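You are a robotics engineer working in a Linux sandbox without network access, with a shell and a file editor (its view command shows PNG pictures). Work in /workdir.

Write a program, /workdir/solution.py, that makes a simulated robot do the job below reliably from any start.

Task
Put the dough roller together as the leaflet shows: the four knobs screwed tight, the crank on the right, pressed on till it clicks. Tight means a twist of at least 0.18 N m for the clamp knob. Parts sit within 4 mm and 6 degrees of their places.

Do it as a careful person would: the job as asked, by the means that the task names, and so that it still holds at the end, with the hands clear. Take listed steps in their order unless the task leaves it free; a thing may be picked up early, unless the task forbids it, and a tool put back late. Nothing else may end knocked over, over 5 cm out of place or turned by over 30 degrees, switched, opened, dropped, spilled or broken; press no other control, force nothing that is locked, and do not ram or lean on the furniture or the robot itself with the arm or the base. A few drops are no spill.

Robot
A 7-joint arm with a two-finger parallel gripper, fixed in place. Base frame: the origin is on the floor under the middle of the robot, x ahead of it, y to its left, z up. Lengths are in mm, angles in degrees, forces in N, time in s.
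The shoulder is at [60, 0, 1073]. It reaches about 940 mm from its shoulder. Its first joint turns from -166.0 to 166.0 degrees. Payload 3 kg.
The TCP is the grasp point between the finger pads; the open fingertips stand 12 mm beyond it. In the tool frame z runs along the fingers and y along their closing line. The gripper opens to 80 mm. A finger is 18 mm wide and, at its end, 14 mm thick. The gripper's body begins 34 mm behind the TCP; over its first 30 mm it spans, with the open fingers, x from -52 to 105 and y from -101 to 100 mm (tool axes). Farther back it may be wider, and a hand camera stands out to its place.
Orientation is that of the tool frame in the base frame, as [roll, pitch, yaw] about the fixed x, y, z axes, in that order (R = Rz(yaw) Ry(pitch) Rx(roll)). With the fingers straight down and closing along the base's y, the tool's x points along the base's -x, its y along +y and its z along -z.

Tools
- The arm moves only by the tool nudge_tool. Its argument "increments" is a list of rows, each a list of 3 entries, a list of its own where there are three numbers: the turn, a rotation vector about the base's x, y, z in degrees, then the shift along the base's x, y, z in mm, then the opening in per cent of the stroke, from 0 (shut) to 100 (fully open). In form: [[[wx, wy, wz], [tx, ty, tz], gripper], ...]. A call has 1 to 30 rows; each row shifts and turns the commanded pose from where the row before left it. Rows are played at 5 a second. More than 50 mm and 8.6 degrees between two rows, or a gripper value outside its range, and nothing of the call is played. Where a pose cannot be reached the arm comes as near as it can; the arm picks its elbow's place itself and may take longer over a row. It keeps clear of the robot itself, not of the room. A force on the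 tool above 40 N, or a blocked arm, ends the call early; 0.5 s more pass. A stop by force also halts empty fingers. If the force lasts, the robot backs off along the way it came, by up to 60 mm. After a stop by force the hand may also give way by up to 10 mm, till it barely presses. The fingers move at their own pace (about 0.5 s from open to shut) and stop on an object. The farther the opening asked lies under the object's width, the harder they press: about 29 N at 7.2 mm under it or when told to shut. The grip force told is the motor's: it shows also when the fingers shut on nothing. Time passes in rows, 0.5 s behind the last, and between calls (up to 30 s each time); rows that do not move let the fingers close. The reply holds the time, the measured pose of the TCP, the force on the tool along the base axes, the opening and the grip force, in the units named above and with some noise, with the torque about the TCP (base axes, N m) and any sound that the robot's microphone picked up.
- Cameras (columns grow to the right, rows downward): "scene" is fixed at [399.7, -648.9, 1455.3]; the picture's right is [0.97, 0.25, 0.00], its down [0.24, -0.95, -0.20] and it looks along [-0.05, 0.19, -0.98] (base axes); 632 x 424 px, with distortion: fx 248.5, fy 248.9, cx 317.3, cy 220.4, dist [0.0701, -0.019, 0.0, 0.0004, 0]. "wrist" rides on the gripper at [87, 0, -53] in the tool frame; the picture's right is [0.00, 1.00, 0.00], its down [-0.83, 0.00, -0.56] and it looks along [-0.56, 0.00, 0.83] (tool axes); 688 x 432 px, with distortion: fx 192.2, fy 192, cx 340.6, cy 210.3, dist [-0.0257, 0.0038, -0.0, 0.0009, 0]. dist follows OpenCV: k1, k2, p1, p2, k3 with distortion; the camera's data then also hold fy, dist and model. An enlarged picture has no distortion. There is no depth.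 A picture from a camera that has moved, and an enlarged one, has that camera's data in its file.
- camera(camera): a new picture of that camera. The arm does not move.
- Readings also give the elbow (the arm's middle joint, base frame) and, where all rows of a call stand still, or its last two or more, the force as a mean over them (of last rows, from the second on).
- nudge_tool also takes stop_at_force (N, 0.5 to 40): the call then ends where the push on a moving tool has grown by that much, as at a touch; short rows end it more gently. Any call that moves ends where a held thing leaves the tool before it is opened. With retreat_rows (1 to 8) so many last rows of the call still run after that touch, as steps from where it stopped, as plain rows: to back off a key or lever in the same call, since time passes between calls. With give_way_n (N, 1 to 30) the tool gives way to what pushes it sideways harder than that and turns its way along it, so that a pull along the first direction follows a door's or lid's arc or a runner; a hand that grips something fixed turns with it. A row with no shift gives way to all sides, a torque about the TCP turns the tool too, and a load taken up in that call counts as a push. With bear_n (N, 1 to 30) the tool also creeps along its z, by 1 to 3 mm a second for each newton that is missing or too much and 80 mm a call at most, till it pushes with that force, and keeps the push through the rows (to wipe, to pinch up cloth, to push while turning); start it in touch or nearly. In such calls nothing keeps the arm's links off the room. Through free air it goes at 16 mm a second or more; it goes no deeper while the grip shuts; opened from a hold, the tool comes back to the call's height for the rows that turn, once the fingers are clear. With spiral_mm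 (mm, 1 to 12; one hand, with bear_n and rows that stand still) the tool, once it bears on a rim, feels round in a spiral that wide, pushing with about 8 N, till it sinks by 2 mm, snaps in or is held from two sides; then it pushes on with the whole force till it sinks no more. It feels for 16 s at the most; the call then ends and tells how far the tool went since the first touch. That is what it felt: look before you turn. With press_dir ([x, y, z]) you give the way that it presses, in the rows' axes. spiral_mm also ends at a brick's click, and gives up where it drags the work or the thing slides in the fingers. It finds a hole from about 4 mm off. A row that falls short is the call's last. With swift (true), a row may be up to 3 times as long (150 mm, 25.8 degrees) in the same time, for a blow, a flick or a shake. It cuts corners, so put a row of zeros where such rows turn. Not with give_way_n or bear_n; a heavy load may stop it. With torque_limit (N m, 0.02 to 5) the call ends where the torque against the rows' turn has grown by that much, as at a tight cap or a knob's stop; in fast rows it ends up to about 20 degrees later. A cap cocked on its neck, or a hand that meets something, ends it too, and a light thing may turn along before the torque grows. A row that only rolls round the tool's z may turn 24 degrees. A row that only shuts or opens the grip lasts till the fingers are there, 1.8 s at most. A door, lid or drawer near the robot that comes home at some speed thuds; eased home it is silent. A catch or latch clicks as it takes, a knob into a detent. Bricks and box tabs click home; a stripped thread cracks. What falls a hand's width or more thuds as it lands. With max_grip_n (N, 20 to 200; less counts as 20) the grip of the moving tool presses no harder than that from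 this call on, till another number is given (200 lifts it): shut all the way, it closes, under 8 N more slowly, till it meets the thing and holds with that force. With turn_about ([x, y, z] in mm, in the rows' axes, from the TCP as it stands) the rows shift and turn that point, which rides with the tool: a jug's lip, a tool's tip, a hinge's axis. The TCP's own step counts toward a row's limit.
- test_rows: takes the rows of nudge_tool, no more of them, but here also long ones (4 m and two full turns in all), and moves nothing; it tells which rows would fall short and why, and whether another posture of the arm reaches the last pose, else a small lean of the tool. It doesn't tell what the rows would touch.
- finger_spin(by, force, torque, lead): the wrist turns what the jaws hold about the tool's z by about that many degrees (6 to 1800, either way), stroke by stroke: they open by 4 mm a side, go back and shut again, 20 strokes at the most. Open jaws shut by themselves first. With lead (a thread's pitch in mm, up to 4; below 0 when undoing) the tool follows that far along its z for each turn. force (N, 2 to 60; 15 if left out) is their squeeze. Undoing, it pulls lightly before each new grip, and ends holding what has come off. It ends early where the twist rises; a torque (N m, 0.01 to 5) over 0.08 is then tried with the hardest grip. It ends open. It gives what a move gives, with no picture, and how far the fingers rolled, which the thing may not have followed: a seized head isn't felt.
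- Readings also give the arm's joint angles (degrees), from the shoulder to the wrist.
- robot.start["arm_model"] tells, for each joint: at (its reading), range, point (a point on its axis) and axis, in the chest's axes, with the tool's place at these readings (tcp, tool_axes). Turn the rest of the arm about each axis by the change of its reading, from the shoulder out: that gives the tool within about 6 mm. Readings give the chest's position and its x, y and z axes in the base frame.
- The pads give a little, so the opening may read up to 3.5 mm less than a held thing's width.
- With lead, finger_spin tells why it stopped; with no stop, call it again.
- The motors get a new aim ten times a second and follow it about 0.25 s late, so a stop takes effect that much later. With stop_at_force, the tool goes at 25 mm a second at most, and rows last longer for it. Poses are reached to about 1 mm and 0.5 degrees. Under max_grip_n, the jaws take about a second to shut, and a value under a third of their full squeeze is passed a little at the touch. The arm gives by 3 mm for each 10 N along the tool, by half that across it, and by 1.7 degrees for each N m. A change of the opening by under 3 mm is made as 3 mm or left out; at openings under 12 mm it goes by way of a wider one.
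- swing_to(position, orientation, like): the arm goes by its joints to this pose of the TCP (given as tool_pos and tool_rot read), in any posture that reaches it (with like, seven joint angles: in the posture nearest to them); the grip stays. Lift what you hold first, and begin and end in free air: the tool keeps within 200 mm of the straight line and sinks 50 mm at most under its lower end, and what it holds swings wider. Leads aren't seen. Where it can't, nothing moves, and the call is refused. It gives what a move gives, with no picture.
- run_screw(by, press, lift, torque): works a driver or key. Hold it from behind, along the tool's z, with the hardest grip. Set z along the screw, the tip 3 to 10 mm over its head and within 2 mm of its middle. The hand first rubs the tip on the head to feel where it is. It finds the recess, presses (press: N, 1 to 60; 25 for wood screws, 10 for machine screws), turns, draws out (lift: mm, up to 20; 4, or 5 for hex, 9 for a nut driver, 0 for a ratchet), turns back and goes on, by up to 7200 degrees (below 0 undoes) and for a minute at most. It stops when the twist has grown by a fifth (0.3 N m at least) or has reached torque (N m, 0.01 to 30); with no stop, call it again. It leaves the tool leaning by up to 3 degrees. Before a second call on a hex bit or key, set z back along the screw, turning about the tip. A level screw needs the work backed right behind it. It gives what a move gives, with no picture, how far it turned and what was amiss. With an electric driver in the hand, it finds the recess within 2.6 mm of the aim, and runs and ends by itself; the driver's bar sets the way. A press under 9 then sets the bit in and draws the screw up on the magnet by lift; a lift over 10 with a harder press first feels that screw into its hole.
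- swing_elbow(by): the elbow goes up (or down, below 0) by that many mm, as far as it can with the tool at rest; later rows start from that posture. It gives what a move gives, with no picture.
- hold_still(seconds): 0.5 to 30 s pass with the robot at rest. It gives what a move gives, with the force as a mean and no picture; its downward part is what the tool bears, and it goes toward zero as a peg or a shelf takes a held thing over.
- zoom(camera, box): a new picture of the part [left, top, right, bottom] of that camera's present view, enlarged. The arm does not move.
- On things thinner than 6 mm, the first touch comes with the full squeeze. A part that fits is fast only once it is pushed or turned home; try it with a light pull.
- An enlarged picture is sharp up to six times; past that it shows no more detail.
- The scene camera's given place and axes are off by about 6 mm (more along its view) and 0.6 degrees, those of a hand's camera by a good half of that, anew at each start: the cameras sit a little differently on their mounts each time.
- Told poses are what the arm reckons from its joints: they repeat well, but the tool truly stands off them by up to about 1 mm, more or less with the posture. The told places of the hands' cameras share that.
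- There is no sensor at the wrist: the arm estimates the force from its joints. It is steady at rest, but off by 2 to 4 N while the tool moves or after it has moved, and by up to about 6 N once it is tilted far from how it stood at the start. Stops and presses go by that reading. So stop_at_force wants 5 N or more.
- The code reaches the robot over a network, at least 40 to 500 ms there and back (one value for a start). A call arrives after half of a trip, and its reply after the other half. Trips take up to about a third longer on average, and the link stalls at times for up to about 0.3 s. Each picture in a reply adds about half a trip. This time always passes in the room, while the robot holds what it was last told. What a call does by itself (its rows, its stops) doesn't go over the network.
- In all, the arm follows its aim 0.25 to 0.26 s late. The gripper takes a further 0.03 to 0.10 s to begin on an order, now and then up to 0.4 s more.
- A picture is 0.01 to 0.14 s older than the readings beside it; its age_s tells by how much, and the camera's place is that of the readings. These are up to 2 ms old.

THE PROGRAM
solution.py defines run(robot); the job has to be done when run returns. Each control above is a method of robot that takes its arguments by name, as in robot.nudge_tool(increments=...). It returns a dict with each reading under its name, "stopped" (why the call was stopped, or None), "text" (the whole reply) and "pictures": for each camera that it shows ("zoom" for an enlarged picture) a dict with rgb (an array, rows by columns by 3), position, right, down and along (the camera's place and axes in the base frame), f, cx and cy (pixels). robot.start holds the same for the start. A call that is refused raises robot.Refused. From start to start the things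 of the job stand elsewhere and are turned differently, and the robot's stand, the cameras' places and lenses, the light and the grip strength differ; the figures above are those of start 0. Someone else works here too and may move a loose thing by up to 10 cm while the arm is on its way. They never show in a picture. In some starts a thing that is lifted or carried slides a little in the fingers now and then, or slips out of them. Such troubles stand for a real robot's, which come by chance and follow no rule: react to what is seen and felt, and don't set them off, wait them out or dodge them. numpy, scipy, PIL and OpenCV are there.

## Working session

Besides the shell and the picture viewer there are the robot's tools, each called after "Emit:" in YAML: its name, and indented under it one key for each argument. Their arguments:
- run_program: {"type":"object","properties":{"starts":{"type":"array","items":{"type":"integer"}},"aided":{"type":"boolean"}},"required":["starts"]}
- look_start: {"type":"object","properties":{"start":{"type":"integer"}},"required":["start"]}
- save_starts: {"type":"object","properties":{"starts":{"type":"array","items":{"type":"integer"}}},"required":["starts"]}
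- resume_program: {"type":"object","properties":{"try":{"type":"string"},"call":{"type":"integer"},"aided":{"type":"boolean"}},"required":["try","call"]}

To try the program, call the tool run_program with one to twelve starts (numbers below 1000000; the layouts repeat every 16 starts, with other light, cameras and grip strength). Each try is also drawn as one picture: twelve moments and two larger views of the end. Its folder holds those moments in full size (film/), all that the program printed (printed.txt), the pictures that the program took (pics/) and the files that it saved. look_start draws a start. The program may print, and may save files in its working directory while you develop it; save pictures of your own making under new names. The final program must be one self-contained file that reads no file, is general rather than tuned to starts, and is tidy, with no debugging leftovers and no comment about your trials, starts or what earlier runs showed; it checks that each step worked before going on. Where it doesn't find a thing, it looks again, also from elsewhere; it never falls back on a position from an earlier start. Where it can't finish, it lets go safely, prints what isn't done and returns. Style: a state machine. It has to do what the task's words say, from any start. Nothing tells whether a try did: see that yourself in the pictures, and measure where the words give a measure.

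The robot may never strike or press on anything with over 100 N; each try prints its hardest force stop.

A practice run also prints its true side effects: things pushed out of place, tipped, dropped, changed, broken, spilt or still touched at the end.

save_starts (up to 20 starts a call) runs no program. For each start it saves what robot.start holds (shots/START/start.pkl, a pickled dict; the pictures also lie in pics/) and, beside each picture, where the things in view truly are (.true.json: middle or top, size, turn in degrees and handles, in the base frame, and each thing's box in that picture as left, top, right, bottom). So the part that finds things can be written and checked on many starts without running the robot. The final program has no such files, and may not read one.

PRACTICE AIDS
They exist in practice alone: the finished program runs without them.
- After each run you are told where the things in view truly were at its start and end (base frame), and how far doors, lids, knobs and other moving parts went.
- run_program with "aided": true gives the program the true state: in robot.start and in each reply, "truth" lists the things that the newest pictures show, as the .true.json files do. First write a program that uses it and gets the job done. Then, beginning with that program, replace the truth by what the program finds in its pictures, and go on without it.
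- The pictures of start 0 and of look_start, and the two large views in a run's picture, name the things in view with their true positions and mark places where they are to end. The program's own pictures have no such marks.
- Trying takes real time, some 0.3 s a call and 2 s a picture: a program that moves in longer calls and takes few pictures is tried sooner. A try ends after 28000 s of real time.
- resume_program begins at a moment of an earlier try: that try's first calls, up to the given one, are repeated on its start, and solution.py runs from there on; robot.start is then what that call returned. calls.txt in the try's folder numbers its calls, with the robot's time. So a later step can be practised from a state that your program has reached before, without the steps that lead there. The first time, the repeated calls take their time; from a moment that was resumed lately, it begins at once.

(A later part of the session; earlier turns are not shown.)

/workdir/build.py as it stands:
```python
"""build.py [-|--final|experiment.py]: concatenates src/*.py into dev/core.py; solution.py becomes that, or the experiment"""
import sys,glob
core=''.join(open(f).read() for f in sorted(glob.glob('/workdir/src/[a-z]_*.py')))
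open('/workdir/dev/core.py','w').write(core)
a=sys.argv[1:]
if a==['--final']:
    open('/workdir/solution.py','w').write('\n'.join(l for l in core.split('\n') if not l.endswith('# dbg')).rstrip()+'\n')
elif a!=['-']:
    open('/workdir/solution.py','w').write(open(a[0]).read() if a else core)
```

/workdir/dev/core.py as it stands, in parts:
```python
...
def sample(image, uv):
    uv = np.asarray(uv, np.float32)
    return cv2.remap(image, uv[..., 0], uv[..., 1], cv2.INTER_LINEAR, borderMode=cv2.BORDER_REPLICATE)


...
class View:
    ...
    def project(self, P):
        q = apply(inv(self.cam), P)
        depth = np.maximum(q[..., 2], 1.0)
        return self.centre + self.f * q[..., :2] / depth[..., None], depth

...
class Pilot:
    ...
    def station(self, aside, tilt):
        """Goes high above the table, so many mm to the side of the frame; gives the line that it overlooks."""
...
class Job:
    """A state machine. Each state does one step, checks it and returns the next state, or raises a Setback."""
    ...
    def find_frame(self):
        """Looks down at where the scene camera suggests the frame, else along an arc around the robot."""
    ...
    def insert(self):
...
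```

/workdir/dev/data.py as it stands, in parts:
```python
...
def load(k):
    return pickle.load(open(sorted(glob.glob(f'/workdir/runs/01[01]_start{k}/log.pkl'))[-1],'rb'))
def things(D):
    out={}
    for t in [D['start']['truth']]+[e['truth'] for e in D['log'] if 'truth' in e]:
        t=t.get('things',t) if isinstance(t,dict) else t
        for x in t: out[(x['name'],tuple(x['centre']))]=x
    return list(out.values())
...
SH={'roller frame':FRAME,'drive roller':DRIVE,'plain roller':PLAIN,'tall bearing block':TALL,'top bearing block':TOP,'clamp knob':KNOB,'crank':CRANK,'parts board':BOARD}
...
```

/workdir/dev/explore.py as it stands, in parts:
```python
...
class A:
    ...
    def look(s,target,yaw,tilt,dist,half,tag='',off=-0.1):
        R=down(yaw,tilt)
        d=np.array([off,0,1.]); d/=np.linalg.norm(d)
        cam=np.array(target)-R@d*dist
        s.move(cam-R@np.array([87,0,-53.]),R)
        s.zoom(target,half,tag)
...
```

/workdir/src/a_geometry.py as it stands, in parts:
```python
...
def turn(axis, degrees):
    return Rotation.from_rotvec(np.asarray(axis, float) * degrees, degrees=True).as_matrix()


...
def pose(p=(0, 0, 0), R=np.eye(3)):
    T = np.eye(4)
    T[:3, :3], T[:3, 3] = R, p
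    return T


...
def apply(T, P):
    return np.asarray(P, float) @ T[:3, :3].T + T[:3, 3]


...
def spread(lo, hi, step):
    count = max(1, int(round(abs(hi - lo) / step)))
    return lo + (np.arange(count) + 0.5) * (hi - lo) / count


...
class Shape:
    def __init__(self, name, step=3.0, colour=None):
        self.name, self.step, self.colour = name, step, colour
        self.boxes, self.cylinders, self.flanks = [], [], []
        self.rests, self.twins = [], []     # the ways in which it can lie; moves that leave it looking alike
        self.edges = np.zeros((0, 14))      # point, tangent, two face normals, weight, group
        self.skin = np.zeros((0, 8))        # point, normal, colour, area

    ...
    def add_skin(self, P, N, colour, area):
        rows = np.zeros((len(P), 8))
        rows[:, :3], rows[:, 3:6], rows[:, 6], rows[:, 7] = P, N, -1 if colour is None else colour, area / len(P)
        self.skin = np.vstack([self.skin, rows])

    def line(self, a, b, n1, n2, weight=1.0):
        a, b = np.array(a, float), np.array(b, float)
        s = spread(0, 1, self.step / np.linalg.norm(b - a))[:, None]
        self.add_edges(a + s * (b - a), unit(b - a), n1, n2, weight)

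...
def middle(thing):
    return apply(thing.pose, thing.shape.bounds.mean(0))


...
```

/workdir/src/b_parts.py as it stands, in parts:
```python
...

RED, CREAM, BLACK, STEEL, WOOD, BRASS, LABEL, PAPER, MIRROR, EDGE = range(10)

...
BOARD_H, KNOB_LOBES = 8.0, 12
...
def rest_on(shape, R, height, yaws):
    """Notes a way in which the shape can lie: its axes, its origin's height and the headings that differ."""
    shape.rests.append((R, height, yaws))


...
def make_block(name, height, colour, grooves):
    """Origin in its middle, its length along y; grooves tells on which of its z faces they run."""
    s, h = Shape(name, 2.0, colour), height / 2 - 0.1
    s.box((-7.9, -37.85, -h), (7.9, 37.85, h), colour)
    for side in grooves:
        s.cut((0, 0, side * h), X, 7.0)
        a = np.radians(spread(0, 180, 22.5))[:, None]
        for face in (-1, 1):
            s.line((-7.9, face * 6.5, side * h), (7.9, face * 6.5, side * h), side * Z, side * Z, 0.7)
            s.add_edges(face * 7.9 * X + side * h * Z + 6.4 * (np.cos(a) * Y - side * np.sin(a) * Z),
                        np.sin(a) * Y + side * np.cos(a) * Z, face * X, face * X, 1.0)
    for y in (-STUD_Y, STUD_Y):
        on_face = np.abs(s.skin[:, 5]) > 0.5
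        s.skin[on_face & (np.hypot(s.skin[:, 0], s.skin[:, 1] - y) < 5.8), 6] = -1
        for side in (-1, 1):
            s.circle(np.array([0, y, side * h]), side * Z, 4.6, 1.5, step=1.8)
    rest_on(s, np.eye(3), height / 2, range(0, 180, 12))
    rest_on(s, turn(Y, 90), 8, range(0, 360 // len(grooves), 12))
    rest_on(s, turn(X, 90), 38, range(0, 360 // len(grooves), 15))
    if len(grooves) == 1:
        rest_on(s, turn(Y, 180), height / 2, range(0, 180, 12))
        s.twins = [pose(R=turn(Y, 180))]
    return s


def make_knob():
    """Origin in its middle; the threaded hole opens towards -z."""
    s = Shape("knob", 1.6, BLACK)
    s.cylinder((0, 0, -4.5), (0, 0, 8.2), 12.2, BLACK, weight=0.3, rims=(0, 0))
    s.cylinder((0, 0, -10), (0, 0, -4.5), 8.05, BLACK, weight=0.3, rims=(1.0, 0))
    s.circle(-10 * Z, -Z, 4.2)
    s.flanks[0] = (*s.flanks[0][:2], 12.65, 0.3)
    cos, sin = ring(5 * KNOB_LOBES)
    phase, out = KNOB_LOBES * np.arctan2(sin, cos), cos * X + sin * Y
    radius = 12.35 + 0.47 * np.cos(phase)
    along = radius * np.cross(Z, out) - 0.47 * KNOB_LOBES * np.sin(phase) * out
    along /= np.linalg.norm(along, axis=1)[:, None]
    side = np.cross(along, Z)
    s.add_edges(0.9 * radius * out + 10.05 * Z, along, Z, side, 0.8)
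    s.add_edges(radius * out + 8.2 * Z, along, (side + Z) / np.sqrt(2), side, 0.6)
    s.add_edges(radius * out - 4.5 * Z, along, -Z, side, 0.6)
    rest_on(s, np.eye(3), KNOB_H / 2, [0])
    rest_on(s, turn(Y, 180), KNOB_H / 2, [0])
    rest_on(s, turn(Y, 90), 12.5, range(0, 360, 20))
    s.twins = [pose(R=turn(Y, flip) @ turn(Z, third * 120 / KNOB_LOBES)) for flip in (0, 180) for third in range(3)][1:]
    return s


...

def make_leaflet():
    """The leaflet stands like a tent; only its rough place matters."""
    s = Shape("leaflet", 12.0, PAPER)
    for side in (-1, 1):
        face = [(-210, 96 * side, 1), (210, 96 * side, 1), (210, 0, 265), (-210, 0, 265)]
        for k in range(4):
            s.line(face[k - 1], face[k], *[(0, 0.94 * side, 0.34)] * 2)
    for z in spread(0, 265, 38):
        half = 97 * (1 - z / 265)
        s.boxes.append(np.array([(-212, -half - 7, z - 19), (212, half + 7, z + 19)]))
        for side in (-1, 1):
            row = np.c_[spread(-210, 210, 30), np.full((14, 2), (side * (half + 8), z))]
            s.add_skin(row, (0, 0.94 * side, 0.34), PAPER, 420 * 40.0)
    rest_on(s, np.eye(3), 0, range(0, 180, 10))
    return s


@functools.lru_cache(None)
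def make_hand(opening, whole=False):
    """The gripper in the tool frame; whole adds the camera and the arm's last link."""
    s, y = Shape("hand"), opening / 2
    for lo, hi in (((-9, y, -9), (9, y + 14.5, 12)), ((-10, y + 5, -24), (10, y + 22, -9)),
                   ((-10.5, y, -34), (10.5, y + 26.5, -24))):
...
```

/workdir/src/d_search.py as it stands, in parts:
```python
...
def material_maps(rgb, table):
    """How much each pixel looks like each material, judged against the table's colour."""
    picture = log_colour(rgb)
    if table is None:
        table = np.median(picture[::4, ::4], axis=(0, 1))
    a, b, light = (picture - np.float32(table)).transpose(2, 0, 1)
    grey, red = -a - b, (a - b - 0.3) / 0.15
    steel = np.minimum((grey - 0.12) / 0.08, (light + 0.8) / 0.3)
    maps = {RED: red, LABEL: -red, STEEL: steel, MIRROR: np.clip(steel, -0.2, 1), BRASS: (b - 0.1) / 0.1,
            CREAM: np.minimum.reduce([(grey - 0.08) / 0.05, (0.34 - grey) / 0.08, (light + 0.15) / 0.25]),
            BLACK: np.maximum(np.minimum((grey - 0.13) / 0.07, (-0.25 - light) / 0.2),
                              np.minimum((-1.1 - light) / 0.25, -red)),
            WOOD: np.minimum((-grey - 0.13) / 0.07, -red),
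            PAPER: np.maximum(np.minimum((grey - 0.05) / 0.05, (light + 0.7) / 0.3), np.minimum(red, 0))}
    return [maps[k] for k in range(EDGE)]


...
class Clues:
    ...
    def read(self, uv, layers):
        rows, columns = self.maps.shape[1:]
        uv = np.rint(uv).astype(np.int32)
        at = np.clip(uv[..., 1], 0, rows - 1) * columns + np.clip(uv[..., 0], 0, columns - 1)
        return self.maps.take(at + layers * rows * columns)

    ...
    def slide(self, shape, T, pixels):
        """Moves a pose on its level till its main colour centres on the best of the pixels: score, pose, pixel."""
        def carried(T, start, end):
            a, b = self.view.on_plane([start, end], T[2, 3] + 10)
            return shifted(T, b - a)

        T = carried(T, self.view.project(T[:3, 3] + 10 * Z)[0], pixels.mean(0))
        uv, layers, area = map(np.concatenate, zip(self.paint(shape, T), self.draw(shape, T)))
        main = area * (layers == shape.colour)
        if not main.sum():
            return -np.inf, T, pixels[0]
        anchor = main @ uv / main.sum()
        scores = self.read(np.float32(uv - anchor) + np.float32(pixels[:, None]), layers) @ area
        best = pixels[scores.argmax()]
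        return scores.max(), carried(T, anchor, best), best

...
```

```bash
cd /workdir && ls runs/021_start21 | head -20; ls runs/021_start21/pics 2>/dev/null | head; cat dev/data.py dev/xlib.py | head -80; python3 - <<'E'
import json,numpy as np
for k in range(16):
    import glob
    f=sorted(glob.glob(f'shots/{k}/pics/*scene*.true.json'))[0]
    t=json.load(open(f)); t=t.get('things',t) if isinstance(t,dict) else t
    d={x['name']:x for x in t}
    if k==0: print([x for x in t if 'leaf' in x['name']])
    L=[x for x in t if 'leaf' in x['name']]
    F=d.get('roller frame')
    print(k,F and (np.round(F['centre']),F.get('turn')),[(np.round(x['centre']),x.get('turn'),x['size']) for x in L])
E
```

```text
calls.txt
film.png
log.txt
printed.txt
s001_far.jpg
s002_far.jpg
s003_far.jpg
s004_far.jpg
s005_far.jpg
s006_near.jpg
s007_near.jpg
s008_last.jpg
s009_held.jpg
s010_align.jpg
s011_check.jpg
s012_check.jpg
s013_near.jpg
s014_near.jpg
s015_last.jpg
s016_held.jpg
import sys,glob,pickle
sys.path.insert(0,'/workdir/dev'); sys.path.insert(0,'/workdir')
from xlib import *
def load(k):
    return pickle.load(open(sorted(glob.glob(f'/workdir/runs/01[01]_start{k}/log.pkl'))[-1],'rb'))
def things(D):
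    out={}
    for t in [D['start']['truth']]+[e['truth'] for e in D['log'] if 'truth' in e]:
        t=t.get('things',t) if isinstance(t,dict) else t
        for x in t: out[(x['name'],tuple(x['centre']))]=x
    return list(out.values())
def grid(ims,cols,w,name):
    ims=[cv2.resize(i,(w,int(w*0.63)),interpolation=cv2.INTER_AREA) for i in ims]
    ims=[i if i.ndim==3 else cv2.cvtColor(i,cv2.COLOR_GRAY2BGR) for i in ims]
    while len(ims)%cols: ims.append(0*ims[0])
    cv2.imwrite('/workdir/pics/'+name,np.vstack([np.hstack(ims[i:i+cols]) for i in range(0,len(ims),cols)]))
SH={'roller frame':FRAME,'drive roller':DRIVE,'plain roller':PLAIN,'tall bearing block':TALL,'top bearing block':TOP,'clamp knob':KNOB,'crank':CRANK,'parts board':BOARD}
def true_pose(x):
    """approximate; None where the truth does not tell"""
    n,c=x['name'],np.array(x['centre']); R=turn(Z,x['yaw'])
    if n=='roller frame' or n=='parts board': return pose((*c[:2],740),R)
    if n=='plain roller': return pose(c,turn(Z,x['yaw']+90))
    if n=='drive roller': R=turn(Z,x['yaw']+90); return pose(c-9*R[:,0],R)
    if x['tilt']==0 and n!='crank': return pose(c,R)
    if x['tilt']==0: return pose(c-R@(27,0,36),R)
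import json
def pics(run,kind='zoom'):
    out=[]
    for f in sorted(glob.glob(f'/workdir/runs/{run}*/pics/*_{kind}.json')):
        d=json.load(open(f)); d['rgb']=cv2.imread(f[:-4]+'png')[...,::-1].copy(); d['file']=f; out.append(d)
    return out
import sys,pickle,time
sys.path.insert(0,'/workdir/dev')
from core import *
np.set_printoptions(precision=2,suppress=True,linewidth=160)
def truth(reply,name):
    t=reply['truth']
    if isinstance(t,dict): t=t.get('things',t)
    return [x for x in t if x['name']==name]
def show(T): return '%s %s'%(T[:3,3],Rotation.from_matrix(T[:3,:3]).as_euler('xyz',degrees=True))
def overlay(view,items,name=None,scale=1):
    im=cv2.resize(view.rgb[...,::-1].copy(),None,fx=scale,fy=scale,interpolation=cv2.INTER_CUBIC)
    for shape,T in items:
        e=Edges(view,shape,T,[(s,U) for s,U in items if U is not T])
        for uv in e.uv:
            cv2.circle(im,tuple(np.round(((uv+0.5)*scale-0.5)*16).astype(int)),12,(0,255,0),-1,cv2.LINE_AA,4)
    if name: cv2.imwrite(name,im)
    return im
def view_pose(target,yaw,tilt,dist,off=-0.2):
    R=pointing_down(yaw,tilt)
    d=unit([off,0,1.])
    return pose(np.array(target)-R@d*dist-R@np.array([87,0,-53.]),R)
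def go(arm,T,tag=''):
    q,c=arm.posture(T)
    t=arm.reply['t']; w=time.time()
    arm.swing(T,q)
    d=difference(T,arm.tool)
    print('swing',tag,'dt %.1f real %.1f'%(arm.reply['t']-t,time.time()-w),'err',d[:3],np.degrees(d[3:]),'q',arm.joints,'want',q)
def say(arm,tag):
    r=arm.reply
    print(tag,'t',r['t'],'p',arm.tool[:3,3],'F',r['contact_force'],'M',r['wrist_torque'],'w',r['gripper_width'],r['grip_force'],'stopped',r['stopped'])
    extra=[l for l in r['text'].split('\n') if not any(l.startswith(k) for k in ('t:','tool_pos','tool_rot','contact_force','wrist_torque','gripper_width','grip_force','joint angles','elbow','chest','truth'))]
    extra=[l for l in extra if not l.startswith(('joints allow','mean force'))]
    if extra: print('   ',' | '.join(extra)[:300])
def frame_points(F):
    return apply(F,[(x,y,z) for x in(-110,110) for y in(-70,70) for z in (0,20)]+[(x,y,144) for x in(-88,88) for y in(-27,27)])
def calib(arm,F):
    az=arm.azimuth(F[:3,3]); views=[]
    for yaw,tilt,dist in ((0,0,290),(85,10,260),(-85,10,260),(0,-25,260)):
        go(arm,view_pose(F[:3,3]+50*Z,az+yaw,tilt,dist))
        views.append(arm.look(frame_points(F)))
    F,arm.correction=calibrate(views,F,np.eye(4))
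    print('frame',show(F),'corr',show(arm.correction))
    for v in views:
        U=fit(FRAME,F,[v],stiffness_of((5,5,.01,.01,.01,2)),reaches=(2,1,1)); print('  single',difference(U,F)[:3],np.degrees(difference(U,F)[5]),edge_support(FRAME,F,[v]))
    return F,views
[]
0 (array([ 440., -440.,  812.]), None) []
1 (array([152., 430., 812.]), None) [(array([ 43., 839., 873.]), None, [420.0, 193.0, 265.0])]
2 (array([440., 429., 812.]), None) []
3 (array([559.,  29., 812.]), None) []
4 (array([359., 354., 812.]), None) []
5 (array([620., -30., 812.]), None) []
6 (array([ 460., -390.,  812.]), None) []
7 (array([ 519., -430.,  812.]), None) []
8 (array([127., 584., 812.]), None) []
9 (array([ 348., -435.,  812.]), None) []
10 (array([347., 467., 812.]), None) []
11 (array([242., 550., 812.]), None) []
12 (array([383., 530., 812.]), None) []
13 (array([ 22., 550., 812.]), None) []
14 (array([292., 405., 812.]), None) []
15 (array([362., 421., 812.]), None) []
```

```bash
cd /workdir && cat > /tmp/l.py <<'E'
import sys; sys.path.insert(0,'/workdir/dev')
from data import *
for k in range(16,32):
    T=things(load(k))
    F=[x for x in T if x['name']=='roller frame'][0]; P=pose((*F['centre'][:2],740),turn(Z,F['yaw']))
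    L=[x for x in T if 'leaf' in x['name']]
    B=[x for x in T if x['name']=='parts board'][0]
    R=[x for x in T if x['name']=='drive roller'][0]
    s=''
    for x in L[:1]: s=str(apply(inv(P),x['centre']).round())+' yaw %.0f'%(x['yaw']-F['yaw'])
    print(k,F['centre'],F['yaw'],s,'board',apply(inv(P),B['centre']).round(),'roller',apply(inv(P),R['centre']).round(), sorted({x['name'] for x in T}-set(SH)))
E
python3 /tmp/l.py; ls runs/010_start16 | head
```

```text
16 [440.0, -440.0, 812.0] -34.0 [426.  86. 133.] yaw -101 board [ -12. -263.   11.] roller [131. 267.  28.] ['kitchen light switch', 'leaflet', 'roller cradle']
17 [153.0, 430.0, 812.0] -19.0 [-237.  351.  133.] yaw 17 board [239. 105.  11.] roller [-307.  -33.   28.] ['kitchen light switch', 'leaflet', 'roller cradle']
18 [440.0, 429.0, 812.0] -48.0 [-24. 438. 133.] yaw 3 board [299.  62.  11.] roller [-237.   41.   28.] ['kitchen light switch', 'leaflet', 'roller cradle']
19 [559.0, 29.0, 812.0] 114.0 [-141. -415.  133.] yaw -198 board [-285.   71.   11.] roller [ 236. -151.   28.] ['kitchen light switch', 'leaflet', 'roller cradle']
20 [359.0, 354.0, 812.0] -49.0 [-184.  434.  133.] yaw 1 board [244.  78.  11.] roller [-290.   22.   28.] ['kitchen light switch', 'leaflet', 'roller cradle']
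21 [620.0, -30.0, 812.0] -97.0 [ 14. 362. 133.] yaw 7 board [329.  30.  11.] roller [-218.  -52.   28.] ['leaflet', 'roller cradle']
22 [460.0, -390.0, 812.0] -158.0 [-239.  317.  133.] yaw 17 board [282. 129.  11.] roller [-243.  -42.   28.] ['leaflet', 'roller cradle']
23 [519.0, -430.0, 812.0] 51.0 [  93. -437.  133.] yaw -194 board [-276.  -11.   11.] roller [264. -64.  28.] ['leaflet', 'roller cradle']
24 [127.0, 584.0, 812.0] 164.0 [  21. -419.  133.] yaw -165 board [-313. -108.   11.] roller [220.  56.  28.] ['kitchen light switch', 'leaflet', 'roller cradle']
25 [348.0, -435.0, 812.0] 19.0 [ 171. -394.  133.] yaw -148 board [-248. -179.   11.] roller [262.  14.  28.] ['kitchen light switch', 'leaflet', 'roller cradle']
26 [347.0, 467.0, 812.0] -50.0 [-51. 373. 133.] yaw 15 board [294.  10.  11.] roller [-247.  -15.   28.] ['kitchen light switch', 'leaflet', 'roller cradle']
27 [242.0, 550.0, 812.0] 20.0 [406. 147. 133.] yaw -71 board [ 163. -231.   11.] roller [-41. 299.  28.] ['leaflet', 'roller cradle']
28 [383.0, 530.0, 812.0] -34.0 [-42. 404. 133.] yaw -10 board [311. -46.  11.] roller [-212.   43.   28.] ['kitchen light switch', 'leaflet', 'roller cradle']
29 [22.0, 550.0, 812.0] 19.0 [203. 331. 133.] yaw -22 board [ 323. -101.   11.] roller [-221.   94.   28.] ['leaflet', 'roller cradle']
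30 [292.0, 405.0, 812.0] -44.0 [ 88. 397. 133.] yaw 0 board [340.  11.  11.] roller [-221.   41.   28.] ['leaflet', 'roller cradle']
31 [362.0, 421.0, 812.0] -28.0 [ 88. 386. 133.] yaw -6 board [291. -82.  11.] roller [-242.  115.   28.] ['leaflet', 'roller cradle']
calls.txt
film.png
log.pkl
printed.txt
solution.py
```

View /workdir/pics/leaf.png

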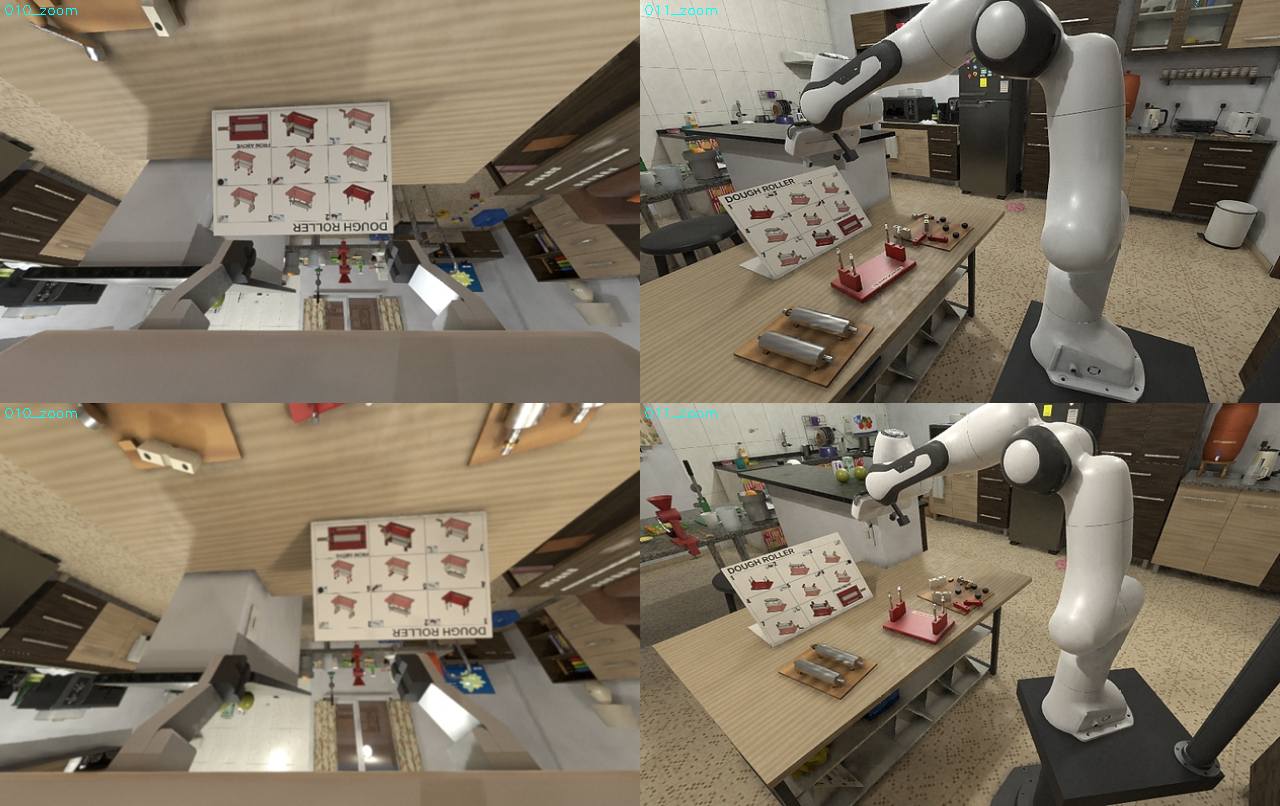

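```bash
cd /workdir && cat dev/t_surv.py | head -50; cat > /tmp/l.py <<'E'
import sys; sys.path.insert(0,'/workdir/dev')
from data import *
D=load(18)
print(D.keys())
ims=[]
for e in D['log']:
    print({k:(v if k not in('truth','picture','pictures') else '..') for k,v in e.items() if k in('tag','name','tool_pos','tool_rot')}, list(e.keys())[:12])
E
python3 /tmp/l.py | cut -c1-220 | head -30
```

```text
from t_det import *
import core
def report(D,found,views):
    T=things(D); out=[]
    for th in found:
        c=apply(th.pose,CEN.get(th.shape.name,(0,0,0)))
        L=[x for x in T if SH.get(x['name']) is th.shape]
        x=min(L,key=lambda x:np.linalg.norm(c-x['centre'])); d=np.linalg.norm(c-x['centre'])
        tilt=angle_between(th.pose[:3,2],Z) if th.shape not in(DRIVE,PLAIN) else 90
        sup=edge_support(*th,views)
        if d>3 or abs(tilt-x['tilt'])>6: out.append('%s:%.2f(d%.0f t%.0f/%d n%d)'%(th.shape.name[:2],sup.share,d,tilt,x['tilt'],sup.views))
    return ' '.join(out)
if __name__=='__main__':
  for k in map(int,sys.argv[1:]):
    D,F,V,ref=setup(k); sc=Scene(F,ref); views=[v for e,v in V if e['tag']=='survey']; t0=time.time()
    sc.review(views); t1=time.time()
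    sc.find_large(BOARD,views,12000)
    T={x['name']:x for x in things(D)}; ar=[]
    for th in sc.around.values():
        x=T.get({'board':'parts board','cradle':'roller cradle'}.get(th.shape.name,th.shape.name))
        ar.append('%s %.0f/%.0f'%(th.shape.name[:2],np.linalg.norm(th.pose[:2,3]-x['centre'][:2]),(heading(th.pose[:3,0])-x['yaw']+180)%360-180) if x else '?')
    print(k,'%.0f+%.0fs'%(t1-t0,time.time()-t1),report(D,sc.loose,views),'MISSING',[s.name for s in JOINTS if sc.missing(s)],ar,flush=True)
dict_keys(['log', 'start'])
{'tag': 'scene'} ['tag', 'pic']
{'tag': 'survey'} ['tag', 'pic', 'tool', 'told', 'w', 'q', 'truth', 'box']
{'tag': 'survey'} ['tag', 'pic', 'tool', 'told', 'w', 'q', 'truth', 'box']
{'tag': 'survey'} ['tag', 'pic', 'tool', 'told', 'w', 'q', 'truth', 'box']
{'tag': 'calib'} ['tag', 'pic', 'tool', 'told', 'w', 'q', 'truth', 'box']
{'tag': 'calib'} ['tag', 'pic', 'tool', 'told', 'w', 'q', 'truth', 'box']
{'tag': 'calib'} ['tag', 'pic', 'tool', 'told', 'w', 'q', 'truth', 'box']
{'tag': 'calib'} ['tag', 'pic', 'tool', 'told', 'w', 'q', 'truth', 'box']
{'tag': 'calib'} ['tag', 'pic', 'tool', 'told', 'w', 'q', 'truth', 'box']
{'tag': 'near'} ['tag', 'pic', 'tool', 'told', 'w', 'q', 'truth', 'box']
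{'tag': 'near'} ['tag', 'pic', 'tool', 'told', 'w', 'q', 'truth', 'box']
{'tag': 'near'} ['tag', 'pic', 'tool', 'told', 'w', 'q', 'truth', 'box']
{'tag': 'close'} ['tag', 'pic', 'tool', 'told', 'w', 'q', 'truth', 'box']
{'tag': 'near'} ['tag', 'pic', 'tool', 'told', 'w', 'q', 'truth', 'box']
{'tag': 'close'} ['tag', 'pic', 'tool', 'told', 'w', 'q', 'truth', 'box']
{'tag': 'near'} ['tag', 'pic', 'tool', 'told', 'w', 'q', 'truth', 'box']
{'tag': 'near'} ['tag', 'pic', 'tool', 'told', 'w', 'q', 'truth', 'box']
{'tag': 'close'} ['tag', 'pic', 'tool', 'told', 'w', 'q', 'truth', 'box']
{'tag': 'near'} ['tag', 'pic', 'tool', 'told', 'w', 'q', 'truth', 'box']
{'tag': 'close'} ['tag', 'pic', 'tool', 'told', 'w', 'q', 'truth', 'box']
{'tag': 'near'} ['tag', 'pic', 'tool', 'told', 'w', 'q', 'truth', 'box']
{'tag': 'near'} ['tag', 'pic', 'tool', 'told', 'w', 'q', 'truth', 'box']
{'tag': 'close'} ['tag', 'pic', 'tool', 'told', 'w', 'q', 'truth', 'box']
{'tag': 'near'} ['tag', 'pic', 'tool', 'told', 'w', 'q', 'truth', 'box']
{'tag': 'close'} ['tag', 'pic', 'tool', 'told', 'w', 'q', 'truth', 'box']
{'tag': 'near'} ['tag', 'pic', 'tool', 'told', 'w', 'q', 'truth', 'box']
{'tag': 'close'} ['tag', 'pic', 'tool', 'told', 'w', 'q', 'truth', 'box']
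```

```bash
cd /workdir && cat > dev/e11.py <<'E'
import sys,pickle
sys.path.insert(0,'/workdir/dev')
from xlib import *
def run(robot):
    job=Job(robot); job.find_frame()
    job.pilot.station(0,-25)
    v=job.arm.look()
    t=job.robot.camera(camera='wrist')['truth']
    pickle.dump(dict(view=v,frame=job.scene.frame,table=job.scene.table,truth=t,shoulder=job.arm.shoulder),open('leaf.pkl','wb'))
E
python3 build.py dev/e11.py
```

```text
(no output)
```

Emit:
run_program:
  starts: [16,17,19,22,25,29]
  aided: true

```text
start 16: the program ran to its end; ended at 14 s after 9 calls; force stops 0; side effects: none; picture: runs/025_start16/film.png
truly, at the start (base frame, mm): roller frame middle [440.0, -440.0, 812.0], turned -34.0 degrees; drive roller middle [698.0, -292.0, 768.0], turned -124.0 degrees; plain roller middle [735.0, -221.0, 768.0], turned -124.0 degrees; tall bearing block middle [345.0, -602.0, 769.0], turned 80.0 degrees; top bearing block middle [274.0, -528.0, 758.0], turned -141.0 degrees; tall bearing block middle [352.0, -728.0, 769.0], turned 115.0 degrees; top bearing block middle [225.0, -552.0, 758.0], turned -105.0 degrees; clamp knob middle [197.0, -602.0, 758.0], turned -135.0 degrees; clamp knob middle [159.0, -640.0, 758.0], turned -135.0 degrees; clamp knob middle [273.0, -651.0, 758.0], turned -180.0 degrees; clamp knob middle [200.0, -681.0, 758.0], turned -135.0 degrees; crank middle [241.0, -718.0, 759.0], turned 149.0 degrees; parts board middle [283.0, -651.0, 751.0], turned -135.0 degrees
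truly, at the end (base frame, mm): roller frame middle [440.0, -440.0, 812.0], turned -34.0 degrees; drive roller middle [698.0, -292.0, 768.0], turned -124.0 degrees; plain roller middle [735.0, -221.0, 768.0], turned -124.0 degrees; tall bearing block middle [345.0, -602.0, 769.0], turned 80.0 degrees; top bearing block middle [274.0, -528.0, 758.0], turned -141.0 degrees; tall bearing block middle [352.0, -728.0, 769.0], turned 115.0 degrees; top bearing block middle [225.0, -552.0, 758.0], turned -105.0 degrees; clamp knob middle [197.0, -602.0, 758.0], turned -135.0 degrees; clamp knob middle [159.0, -640.0, 758.0], turned -135.0 degrees; clamp knob middle [273.0, -651.0, 758.0], turned -180.0 degrees; clamp knob middle [200.0, -681.0, 758.0], turned -135.0 degrees; crank middle [241.0, -718.0, 759.0], turned 149.0 degrees; leaflet middle [841.0, -607.0, 873.0], turned -135.0 degrees

start 17: the program ran to its end; ended at 11 s after 9 calls; force stops 0; side effects: none; picture: runs/025_start17/film.png
truly, at the start (base frame, mm): roller frame middle [153.0, 430.0, 812.0], turned -19.0 degrees; drive roller middle [-148.0, 499.0, 768.0], turned 15.0 degrees; plain roller middle [-223.0, 470.0, 768.0], turned 15.0 degrees; tall bearing block middle [388.0, 593.0, 761.0], turned 84.0 degrees; top bearing block middle [443.0, 505.0, 758.0], turned 25.0 degrees; tall bearing block middle [338.0, 481.0, 769.0], turned 143.0 degrees; top bearing block middle [384.0, 381.0, 758.0], turned 167.0 degrees; clamp knob middle [446.0, 358.0, 758.0], turned 4.0 degrees; clamp knob middle [513.0, 341.0, 758.0], turned -72.0 degrees; clamp knob middle [438.0, 431.0, 758.0], turned -95.0 degrees; clamp knob middle [496.0, 420.0, 758.0], turned 4.0 degrees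; crank middle [532.0, 549.0, 752.0], turned 135.0 degrees; roller cradle middle [-188.0, 490.0, 747.0], turned 15.0 degrees
truly, at the end (base frame, mm): roller frame middle [153.0, 430.0, 812.0], turned -19.0 degrees; drive roller middle [-148.0, 499.0, 768.0], turned 15.0 degrees; plain roller middle [-223.0, 470.0, 768.0], turned 15.0 degrees; tall bearing block middle [388.0, 593.0, 761.0], turned 84.0 degrees; top bearing block middle [443.0, 505.0, 758.0], turned 25.0 degrees; tall bearing block middle [338.0, 481.0, 769.0], turned 143.0 degrees; top bearing block middle [384.0, 381.0, 758.0], turned 167.0 degrees; clamp knob middle [446.0, 358.0, 758.0], turned 4.0 degrees; clamp knob middle [513.0, 341.0, 758.0], turned -72.0 degrees; clamp knob middle [438.0, 431.0, 758.0], turned -95.0 degrees; clamp knob middle [496.0, 420.0, 758.0], turned 4.0 degrees; crank middle [532.0, 549.0, 752.0], turned 135.0 degrees; leaflet middle [43.0, 839.0, 873.0], turned -2.0 degrees

start 19: the program ran to its end; ended at 13 s after 9 calls; force stops 0; side effects: none; picture: runs/025_start19/film.png
truly, at the start (base frame, mm): roller frame middle [559.0, 29.0, 812.0], turned 114.0 degrees; drive roller middle [601.0, 306.0, 768.0], turned -86.0 degrees; plain roller middle [586.0, 386.0, 768.0], turned -86.0 degrees; tall bearing block middle [761.0, -219.0, 765.0], turned 142.0 degrees; top bearing block middle [550.0, -180.0, 758.0], turned -90.0 degrees; tall bearing block middle [701.0, -295.0, 769.0], turned 83.0 degrees; top bearing block middle [570.0, -239.0, 758.0], turned -75.0 degrees; clamp knob middle [515.0, -286.0, 758.0], turned -90.0 degrees; clamp knob middle [515.0, -340.0, 758.0], turned -90.0 degrees; clamp knob middle [573.0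, -286.0, 758.0], turned -90.0 degrees; clamp knob middle [573.0, -340.0, 758.0], turned -90.0 degrees; crank middle [727.0, -359.0, 755.0], turned -122.0 degrees; parts board middle [610.0, -260.0, 751.0], turned -90.0 degrees
truly, at the end (base frame, mm): roller frame middle [559.0, 29.0, 812.0], turned 114.0 degrees; drive roller middle [601.0, 306.0, 768.0], turned -86.0 degrees; plain roller middle [586.0, 386.0, 768.0], turned -86.0 degrees; tall bearing block middle [761.0, -219.0, 765.0], turned 142.0 degrees; top bearing block middle [550.0, -180.0, 758.0], turned -90.0 degrees; tall bearing block middle [701.0, -295.0, 769.0], turned 83.0 degrees; top bearing block middle [570.0, -239.0, 758.0], turned -75.0 degrees; clamp knob middle [515.0, -286.0, 758.0], turned -90.0 degrees; clamp knob middle [515.0, -340.0, 758.0], turned -90.0 degrees; clamp knob middle [573.0, -286.0, 758.0], turned -90.0 degrees; clamp knob middle [573.0, -340.0, 758.0], turned -90.0 degrees; crank middle [727.0, -359.0, 755.0], turned -122.0 degrees; leaflet middle [996.0, 69.0, 873.0], turned -84.0 degrees

start 22: the program ran to its end; ended at 17 s after 9 calls; force stops 0; side effects: none; picture: runs/025_start22/film.png
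truly, at the start (base frame, mm): roller frame middle [460.0, -390.0, 812.0], turned -158.0 degrees; drive roller middle [670.0, -260.0, 768.0], turned -133.0 degrees; plain roller middle [717.0, -195.0, 768.0], turned -133.0 degrees; tall bearing block middle [240.0, -657.0, 769.0], turned 40.0 degrees; top bearing block middle [290.0, -530.0, 758.0], turned -96.0 degrees; tall bearing block middle [327.0, -752.0, 765.0], turned 90.0 degrees; top bearing block middle [223.0, -555.0, 758.0], turned -135.0 degrees; clamp knob middle [162.0, -566.0, 758.0], turned -135.0 degrees; clamp knob middle [114.0, -610.0, 758.0], turned -56.0 degrees; clamp knob middle [289.0, -637.0, 758.0], turned 106.0 degrees; clamp knob middle [165.0, -646.0, 758.0], turned -135.0 degrees; crank middle [235.0, -709.0, 784.0], turned -45.0 degrees; roller cradle middle [698.0, -231.0, 747.0], turned -132.0 degrees
truly, at the end (base frame, mm): roller frame middle [460.0, -390.0, 812.0], turned -158.0 degrees; drive roller middle [670.0, -260.0, 768.0], turned -133.0 degrees; plain roller middle [717.0, -195.0, 768.0], turned -133.0 degrees; tall bearing block middle [240.0, -657.0, 769.0], turned 40.0 degrees; top bearing block middle [290.0, -530.0, 758.0], turned -96.0 degrees; tall bearing block middle [327.0, -752.0, 765.0], turned 90.0 degrees; top bearing block middle [223.0, -555.0, 758.0], turned -135.0 degrees; clamp knob middle [162.0, -566.0, 758.0], turned -135.0 degrees; clamp knob middle [114.0, -610.0, 758.0], turned -56.0 degrees; clamp knob middle [289.0, -637.0, 758.0], turned 106.0 degrees; clamp knob middle [165.0, -646.0, 758.0], turned -135.0 degrees; crank middle [235.0, -709.0, 784.0], turned -45.0 degrees; leaflet middle [800.0, -594.0, 873.0], turned -141.0 degrees

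start 25: the program ran to its end; ended at 17 s after 9 calls; force stops 0; side effects: none; picture: runs/025_start25/film.png
truly, at the start (base frame, mm): roller frame middle [348.0, -435.0, 812.0], turned 19.0 degrees; drive roller middle [591.0, -337.0, 768.0], turned -130.0 degrees; plain roller middle [635.0, -270.0, 768.0], turned -130.0 degrees; tall bearing block middle [271.0, -667.0, 769.0], turned -133.0 degrees; top bearing block middle [183.0, -586.0, 758.0], turned -133.0 degrees; tall bearing block middle [195.0, -711.0, 769.0], turned -138.0 degrees; top bearing block middle [291.0, -762.0, 756.0], turned 92.0 degrees; clamp knob middle [124.0, -611.0, 758.0], turned -138.0 degrees; clamp knob middle [48.0, -679.0, 758.0], turned -133.0 degrees; clamp knob middle [128.0, -679.0, 758.0], turned -133.0 degrees; clamp knob middle [99.0, -718.0, 758.0], turned -171.0 degrees; crank middle [163.0, -779.0, 784.0], turned -43.0 degrees; roller cradle middle [618.0, -307.0, 747.0], turned -130.0 degrees
truly, at the end (base frame, mm): roller frame middle [348.0, -435.0, 812.0], turned 19.0 degrees; drive roller middle [591.0, -337.0, 768.0], turned -130.0 degrees; plain roller middle [635.0, -270.0, 768.0], turned -130.0 degrees; tall bearing block middle [271.0, -667.0, 769.0], turned -133.0 degrees; top bearing block middle [183.0, -586.0, 758.0], turned -133.0 degrees; tall bearing block middle [195.0, -711.0, 769.0], turned -138.0 degrees; top bearing block middle [291.0, -762.0, 756.0], turned 92.0 degrees; clamp knob middle [124.0, -611.0, 758.0], turned -138.0 degrees; clamp knob middle [48.0, -679.0, 758.0], turned -133.0 degrees; clamp knob middle [128.0, -679.0, 758.0], turned -133.0 degrees; clamp knob middle [99.0, -718.0, 758.0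], turned -171.0 degrees; crank middle [163.0, -779.0, 784.0], turned -43.0 degrees; leaflet middle [638.0, -752.0, 873.0], turned -129.0 degrees

start 29: the program ran to its end; ended at 13 s after 9 calls; force stops 0; side effects: none; picture: runs/025_start29/film.png
truly, at the start (base frame, mm): roller frame middle [22.0, 550.0, 812.0], turned 19.0 degrees; drive roller middle [-218.0, 567.0, 768.0], turned 10.0 degrees; plain roller middle [-295.0, 544.0, 768.0], turned 10.0 degrees; tall bearing block middle [333.0, 589.0, 769.0], turned -116.0 degrees; top bearing block middle [280.0, 500.0, 758.0], turned 0.0 degrees; tall bearing block middle [368.0, 677.0, 769.0], turned 140.0 degrees; top bearing block middle [331.0, 448.0, 758.0], turned 7.0 degrees; clamp knob middle [412.0, 461.0, 758.0], turned 70.0 degrees; clamp knob middle [474.0, 454.0, 751.0], turned 132.0 degrees; clamp knob middle [335.0, 518.0, 758.0], turned -79.0 degrees; clamp knob middle [455.0, 530.0, 758.0], turned 110.0 degrees; crank middle [461.0, 604.0, 755.0], turned -76.0 degrees; parts board middle [360.0, 560.0, 751.0], turned 0.0 degrees
truly, at the end (base frame, mm): roller frame middle [22.0, 550.0, 812.0], turned 19.0 degrees; drive roller middle [-218.0, 567.0, 768.0], turned 10.0 degrees; plain roller middle [-295.0, 544.0, 768.0], turned 10.0 degrees; tall bearing block middle [333.0, 589.0, 769.0], turned -116.0 degrees; top bearing block middle [280.0, 500.0, 758.0], turned 0.0 degrees; tall bearing block middle [368.0, 677.0, 769.0], turned 140.0 degrees; top bearing block middle [331.0, 448.0, 758.0], turned 7.0 degrees; clamp knob middle [412.0, 461.0, 758.0], turned 70.0 degrees; clamp knob middle [474.0, 454.0, 751.0], turned 132.0 degrees; clamp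 knob middle [335.0, 518.0, 758.0], turned -79.0 degrees; clamp knob middle [455.0, 530.0, 758.0], turned 110.0 degrees; crank middle [461.0, 604.0, 755.0], turned -76.0 degrees; leaflet middle [106.0, 929.0, 873.0], turned -3.0 degrees
```

```bash
cd /workdir && cat > dev/t_leaf0.py <<'E'
from data import *
import core
def leafdata(k):
    D=pickle.load(open(glob.glob(f'/workdir/runs/*_start{k}/leaf.pkl')[0],'rb')); t=D['truth']; t=t.get('things',t) if isinstance(t,dict) else t
    x=[x for x in t if x['name']=='leaflet'][0]; return D,pose((*x['centre'][:2],740),turn(Z,x['yaw']))
if __name__=='__main__':
  ims=[]
  for k in (16,17,19,22,25,29):
    D,P=leafdata(k); v=D['view']
    u,w=np.meshgrid(np.arange(-260,260),np.arange(340,-40,-1))
    a=np.radians(27)
    Q=np.stack([u,-96+w*np.sin(a),w*np.cos(a)],-1).reshape(-1,3)
    uv=v.project(apply(P,Q))[0].reshape(*u.shape,2)
    im=sample(v.rgb,uv)[...,::-1].copy(); cv2.rectangle(im,(50,43),(470,340),(0,255,0),1); ims.append(im)
  cv2.imwrite('/workdir/pics/leaf2.png',np.vstack([np.hstack(ims[:3]),np.hstack(ims[3:])]))
E
cd dev && python3 t_leaf0.py
```

```text
(no output)
```

View /workdir/pics/leaf2.png

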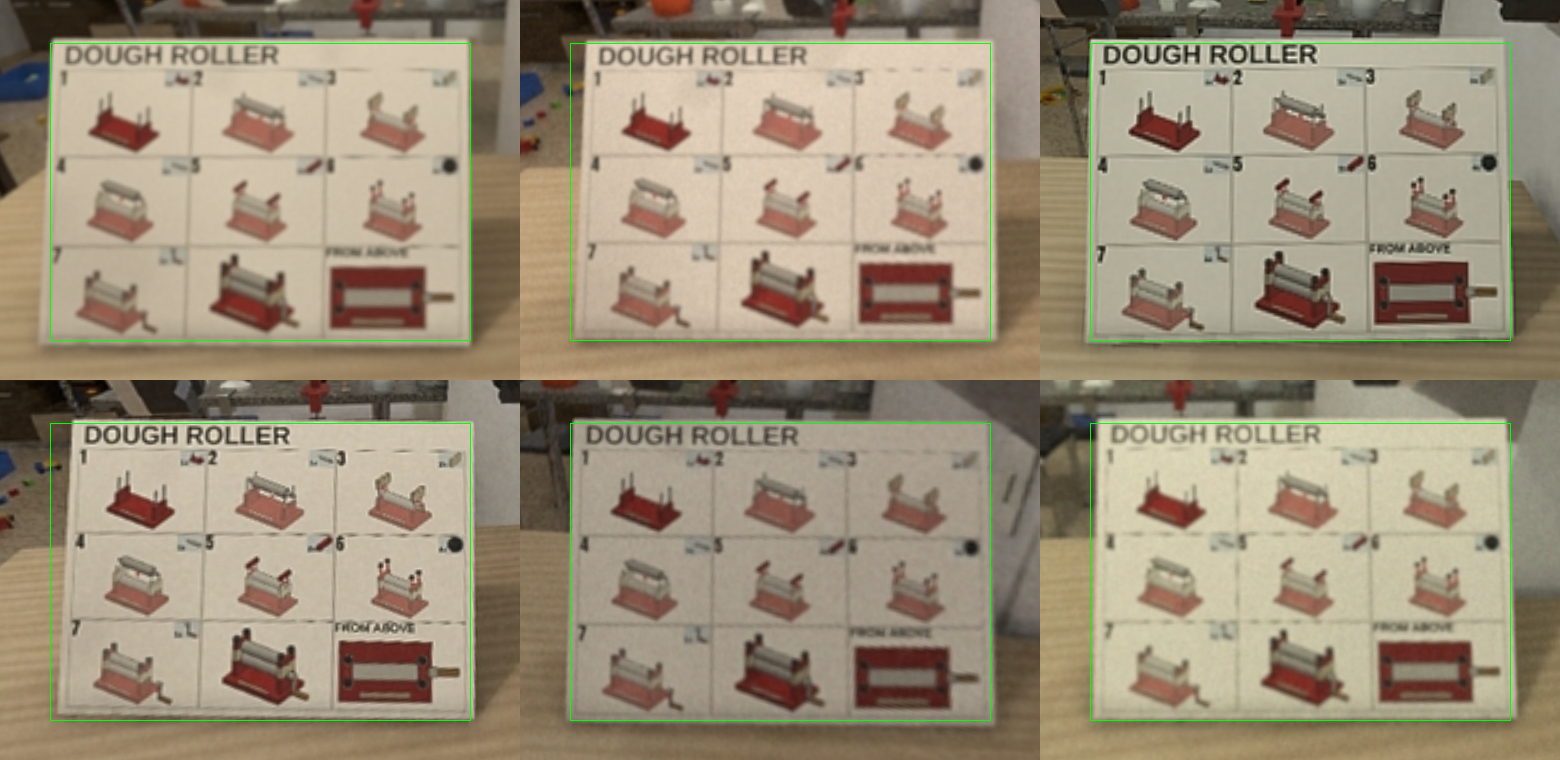

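```bash
cd /workdir && python3 - <<'E'
import re
def sub(f,a,b,n=1):
    s=open(f).read(); assert s.count(a)>=1,(f,a); 
    if n==1: assert s.count(a)==1,(f,a,s.count(a))
    open(f,'w').write(s.replace(a,b))
# shapes: lift, phases
sub('src/a_geometry.py','''    def __init__(self, name, step=3.0, colour=None):
        self.name, self.step, self.colour = name, step, colour
        self.boxes, self.cylinders, self.flanks = [], [], []
        self.rests, self.twins = [], []     # the ways in which it can lie; moves that leave it looking alike
''','''    def __init__(self, name, step=3.0, colour=None, lift=10.0):
        self.name, self.step = name, step
        self.colour, self.lift = colour, lift       # its main colour, and about how high over its origin that is
        self.boxes, self.cylinders, self.flanks = [], [], []
        self.rests, self.twins = [], []     # the ways in which it can lie; moves that leave it looking alike
        self.phases = [np.eye(4)]           # turns about its z to try, if it has a pattern all round
''')
sub('src/b_parts.py','''    s.twins = [pose(R=turn(Y, flip) @ turn(Z, third * 120 / KNOB_LOBES)) for flip in (0, 180) for third in range(3)][1:]
''','''    s.twins = [pose(R=turn(Y, 180))]
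    s.phases = [pose(R=turn(Z, third * 120 / KNOB_LOBES)) for third in (0, -1, 1)]
''')
s=open('src/b_parts.py').read()
i=s.index('def make_leaflet'); j=s.index('@functools.lru_cache(None)\ndef make_hand')
s=s[:i]+'''def make_leaflet():
    """A sheet with three rows of red drawings that leans back on a stand; origin under its middle."""
    s = Shape("leaflet", 12.0, RED, lift=105.0)
    foot, up, normal = np.array([0, -60.0, 3]), turn(X, -30) @ Z, turn(X, -30) @ -Y

    def on_sheet(across, along):
        return np.array([foot + u * X + w * up for u in across for w in along])

    border = on_sheet((-210, 210), (0, 297))[[0, 1, 3, 2]]
    for k in range(4):
        s.line(border[k - 1], border[k], normal, normal)
    for u, w in itertools.product((-136, 0, 136), (30, 118, 205)):
        s.add_skin(on_sheet(u + np.array([-20, 0, 20]), (w - 5, w + 5)), normal, RED, 1500.0)
        s.add_skin(on_sheet((u - 62, u + 62), (w, w + 30)), normal, NOT_RED, 500.0)
        s.add_skin(on_sheet((u - 20, u + 20), [w + 64]), normal, NOT_RED, 500.0)
    s.boxes = [np.array([(-220, y - 20, z - 17), (220, 135, z + 17)]) for _, y, z in on_sheet([0], spread(0, 310, 39))]
    s.edges[:, 1] -= 0.0
    rest_on(s, np.eye(3), 0, range(0, 360, 10))
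    return s


'''+s[j:]
s=s.replace("    s.edges[:, 1] -= 0.0\n","")
s=s.replace("RED, CREAM, BLACK, STEEL, WOOD, BRASS, LABEL, PAPER, MIRROR, EDGE = range(10)","RED, NOT_RED, CREAM, BLACK, STEEL, WOOD, BRASS, MIRROR, EDGE = range(9)").replace("LABEL","NOT_RED")
open('src/b_parts.py','w').write(s)
sub('src/d_search.py','''            WOOD: np.minimum((-grey - 0.13) / 0.07, -red),
            PAPER: np.maximum(np.minimum((grey - 0.05) / 0.05, (light + 0.7) / 0.3), np.minimum(red, 0))}''','''            WOOD: np.minimum((-grey - 0.13) / 0.07, -red)}''')
sub('src/d_search.py','LABEL','NOT_RED')
sub('src/d_search.py','T[2, 3] + 10)','T[2, 3] + shape.lift)')
sub('src/d_search.py','T[:3, 3] + 10 * Z','T[:3, 3] + shape.lift * Z')
E
grep -n "hides" src/*.py
```

```text
src/a_geometry.py:190:    def hides(self, eye, P, grow):
src/c_vision.py:57:            seen[seen] = ~shape.hides(apply(back, self.eye), apply(back, P[seen]), 0.6)
src/c_vision.py:67:        E = E[~shape.hides(eye, E[:, :3], -0.5)]
src/d_search.py:57:            hidden |= shape.hides(apply(inv(T), self.view.eye), apply(inv(T), far), grow)
src/d_search.py:78:        keep = keep[~shape.hides(eye, S[keep, :3], -0.5)]
src/g_plan.py:46:        hidden |= shape.hides(apply(inv(T), eye), apply(inv(T) @ thing.pose, E[:, :3]), 0.0)
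```

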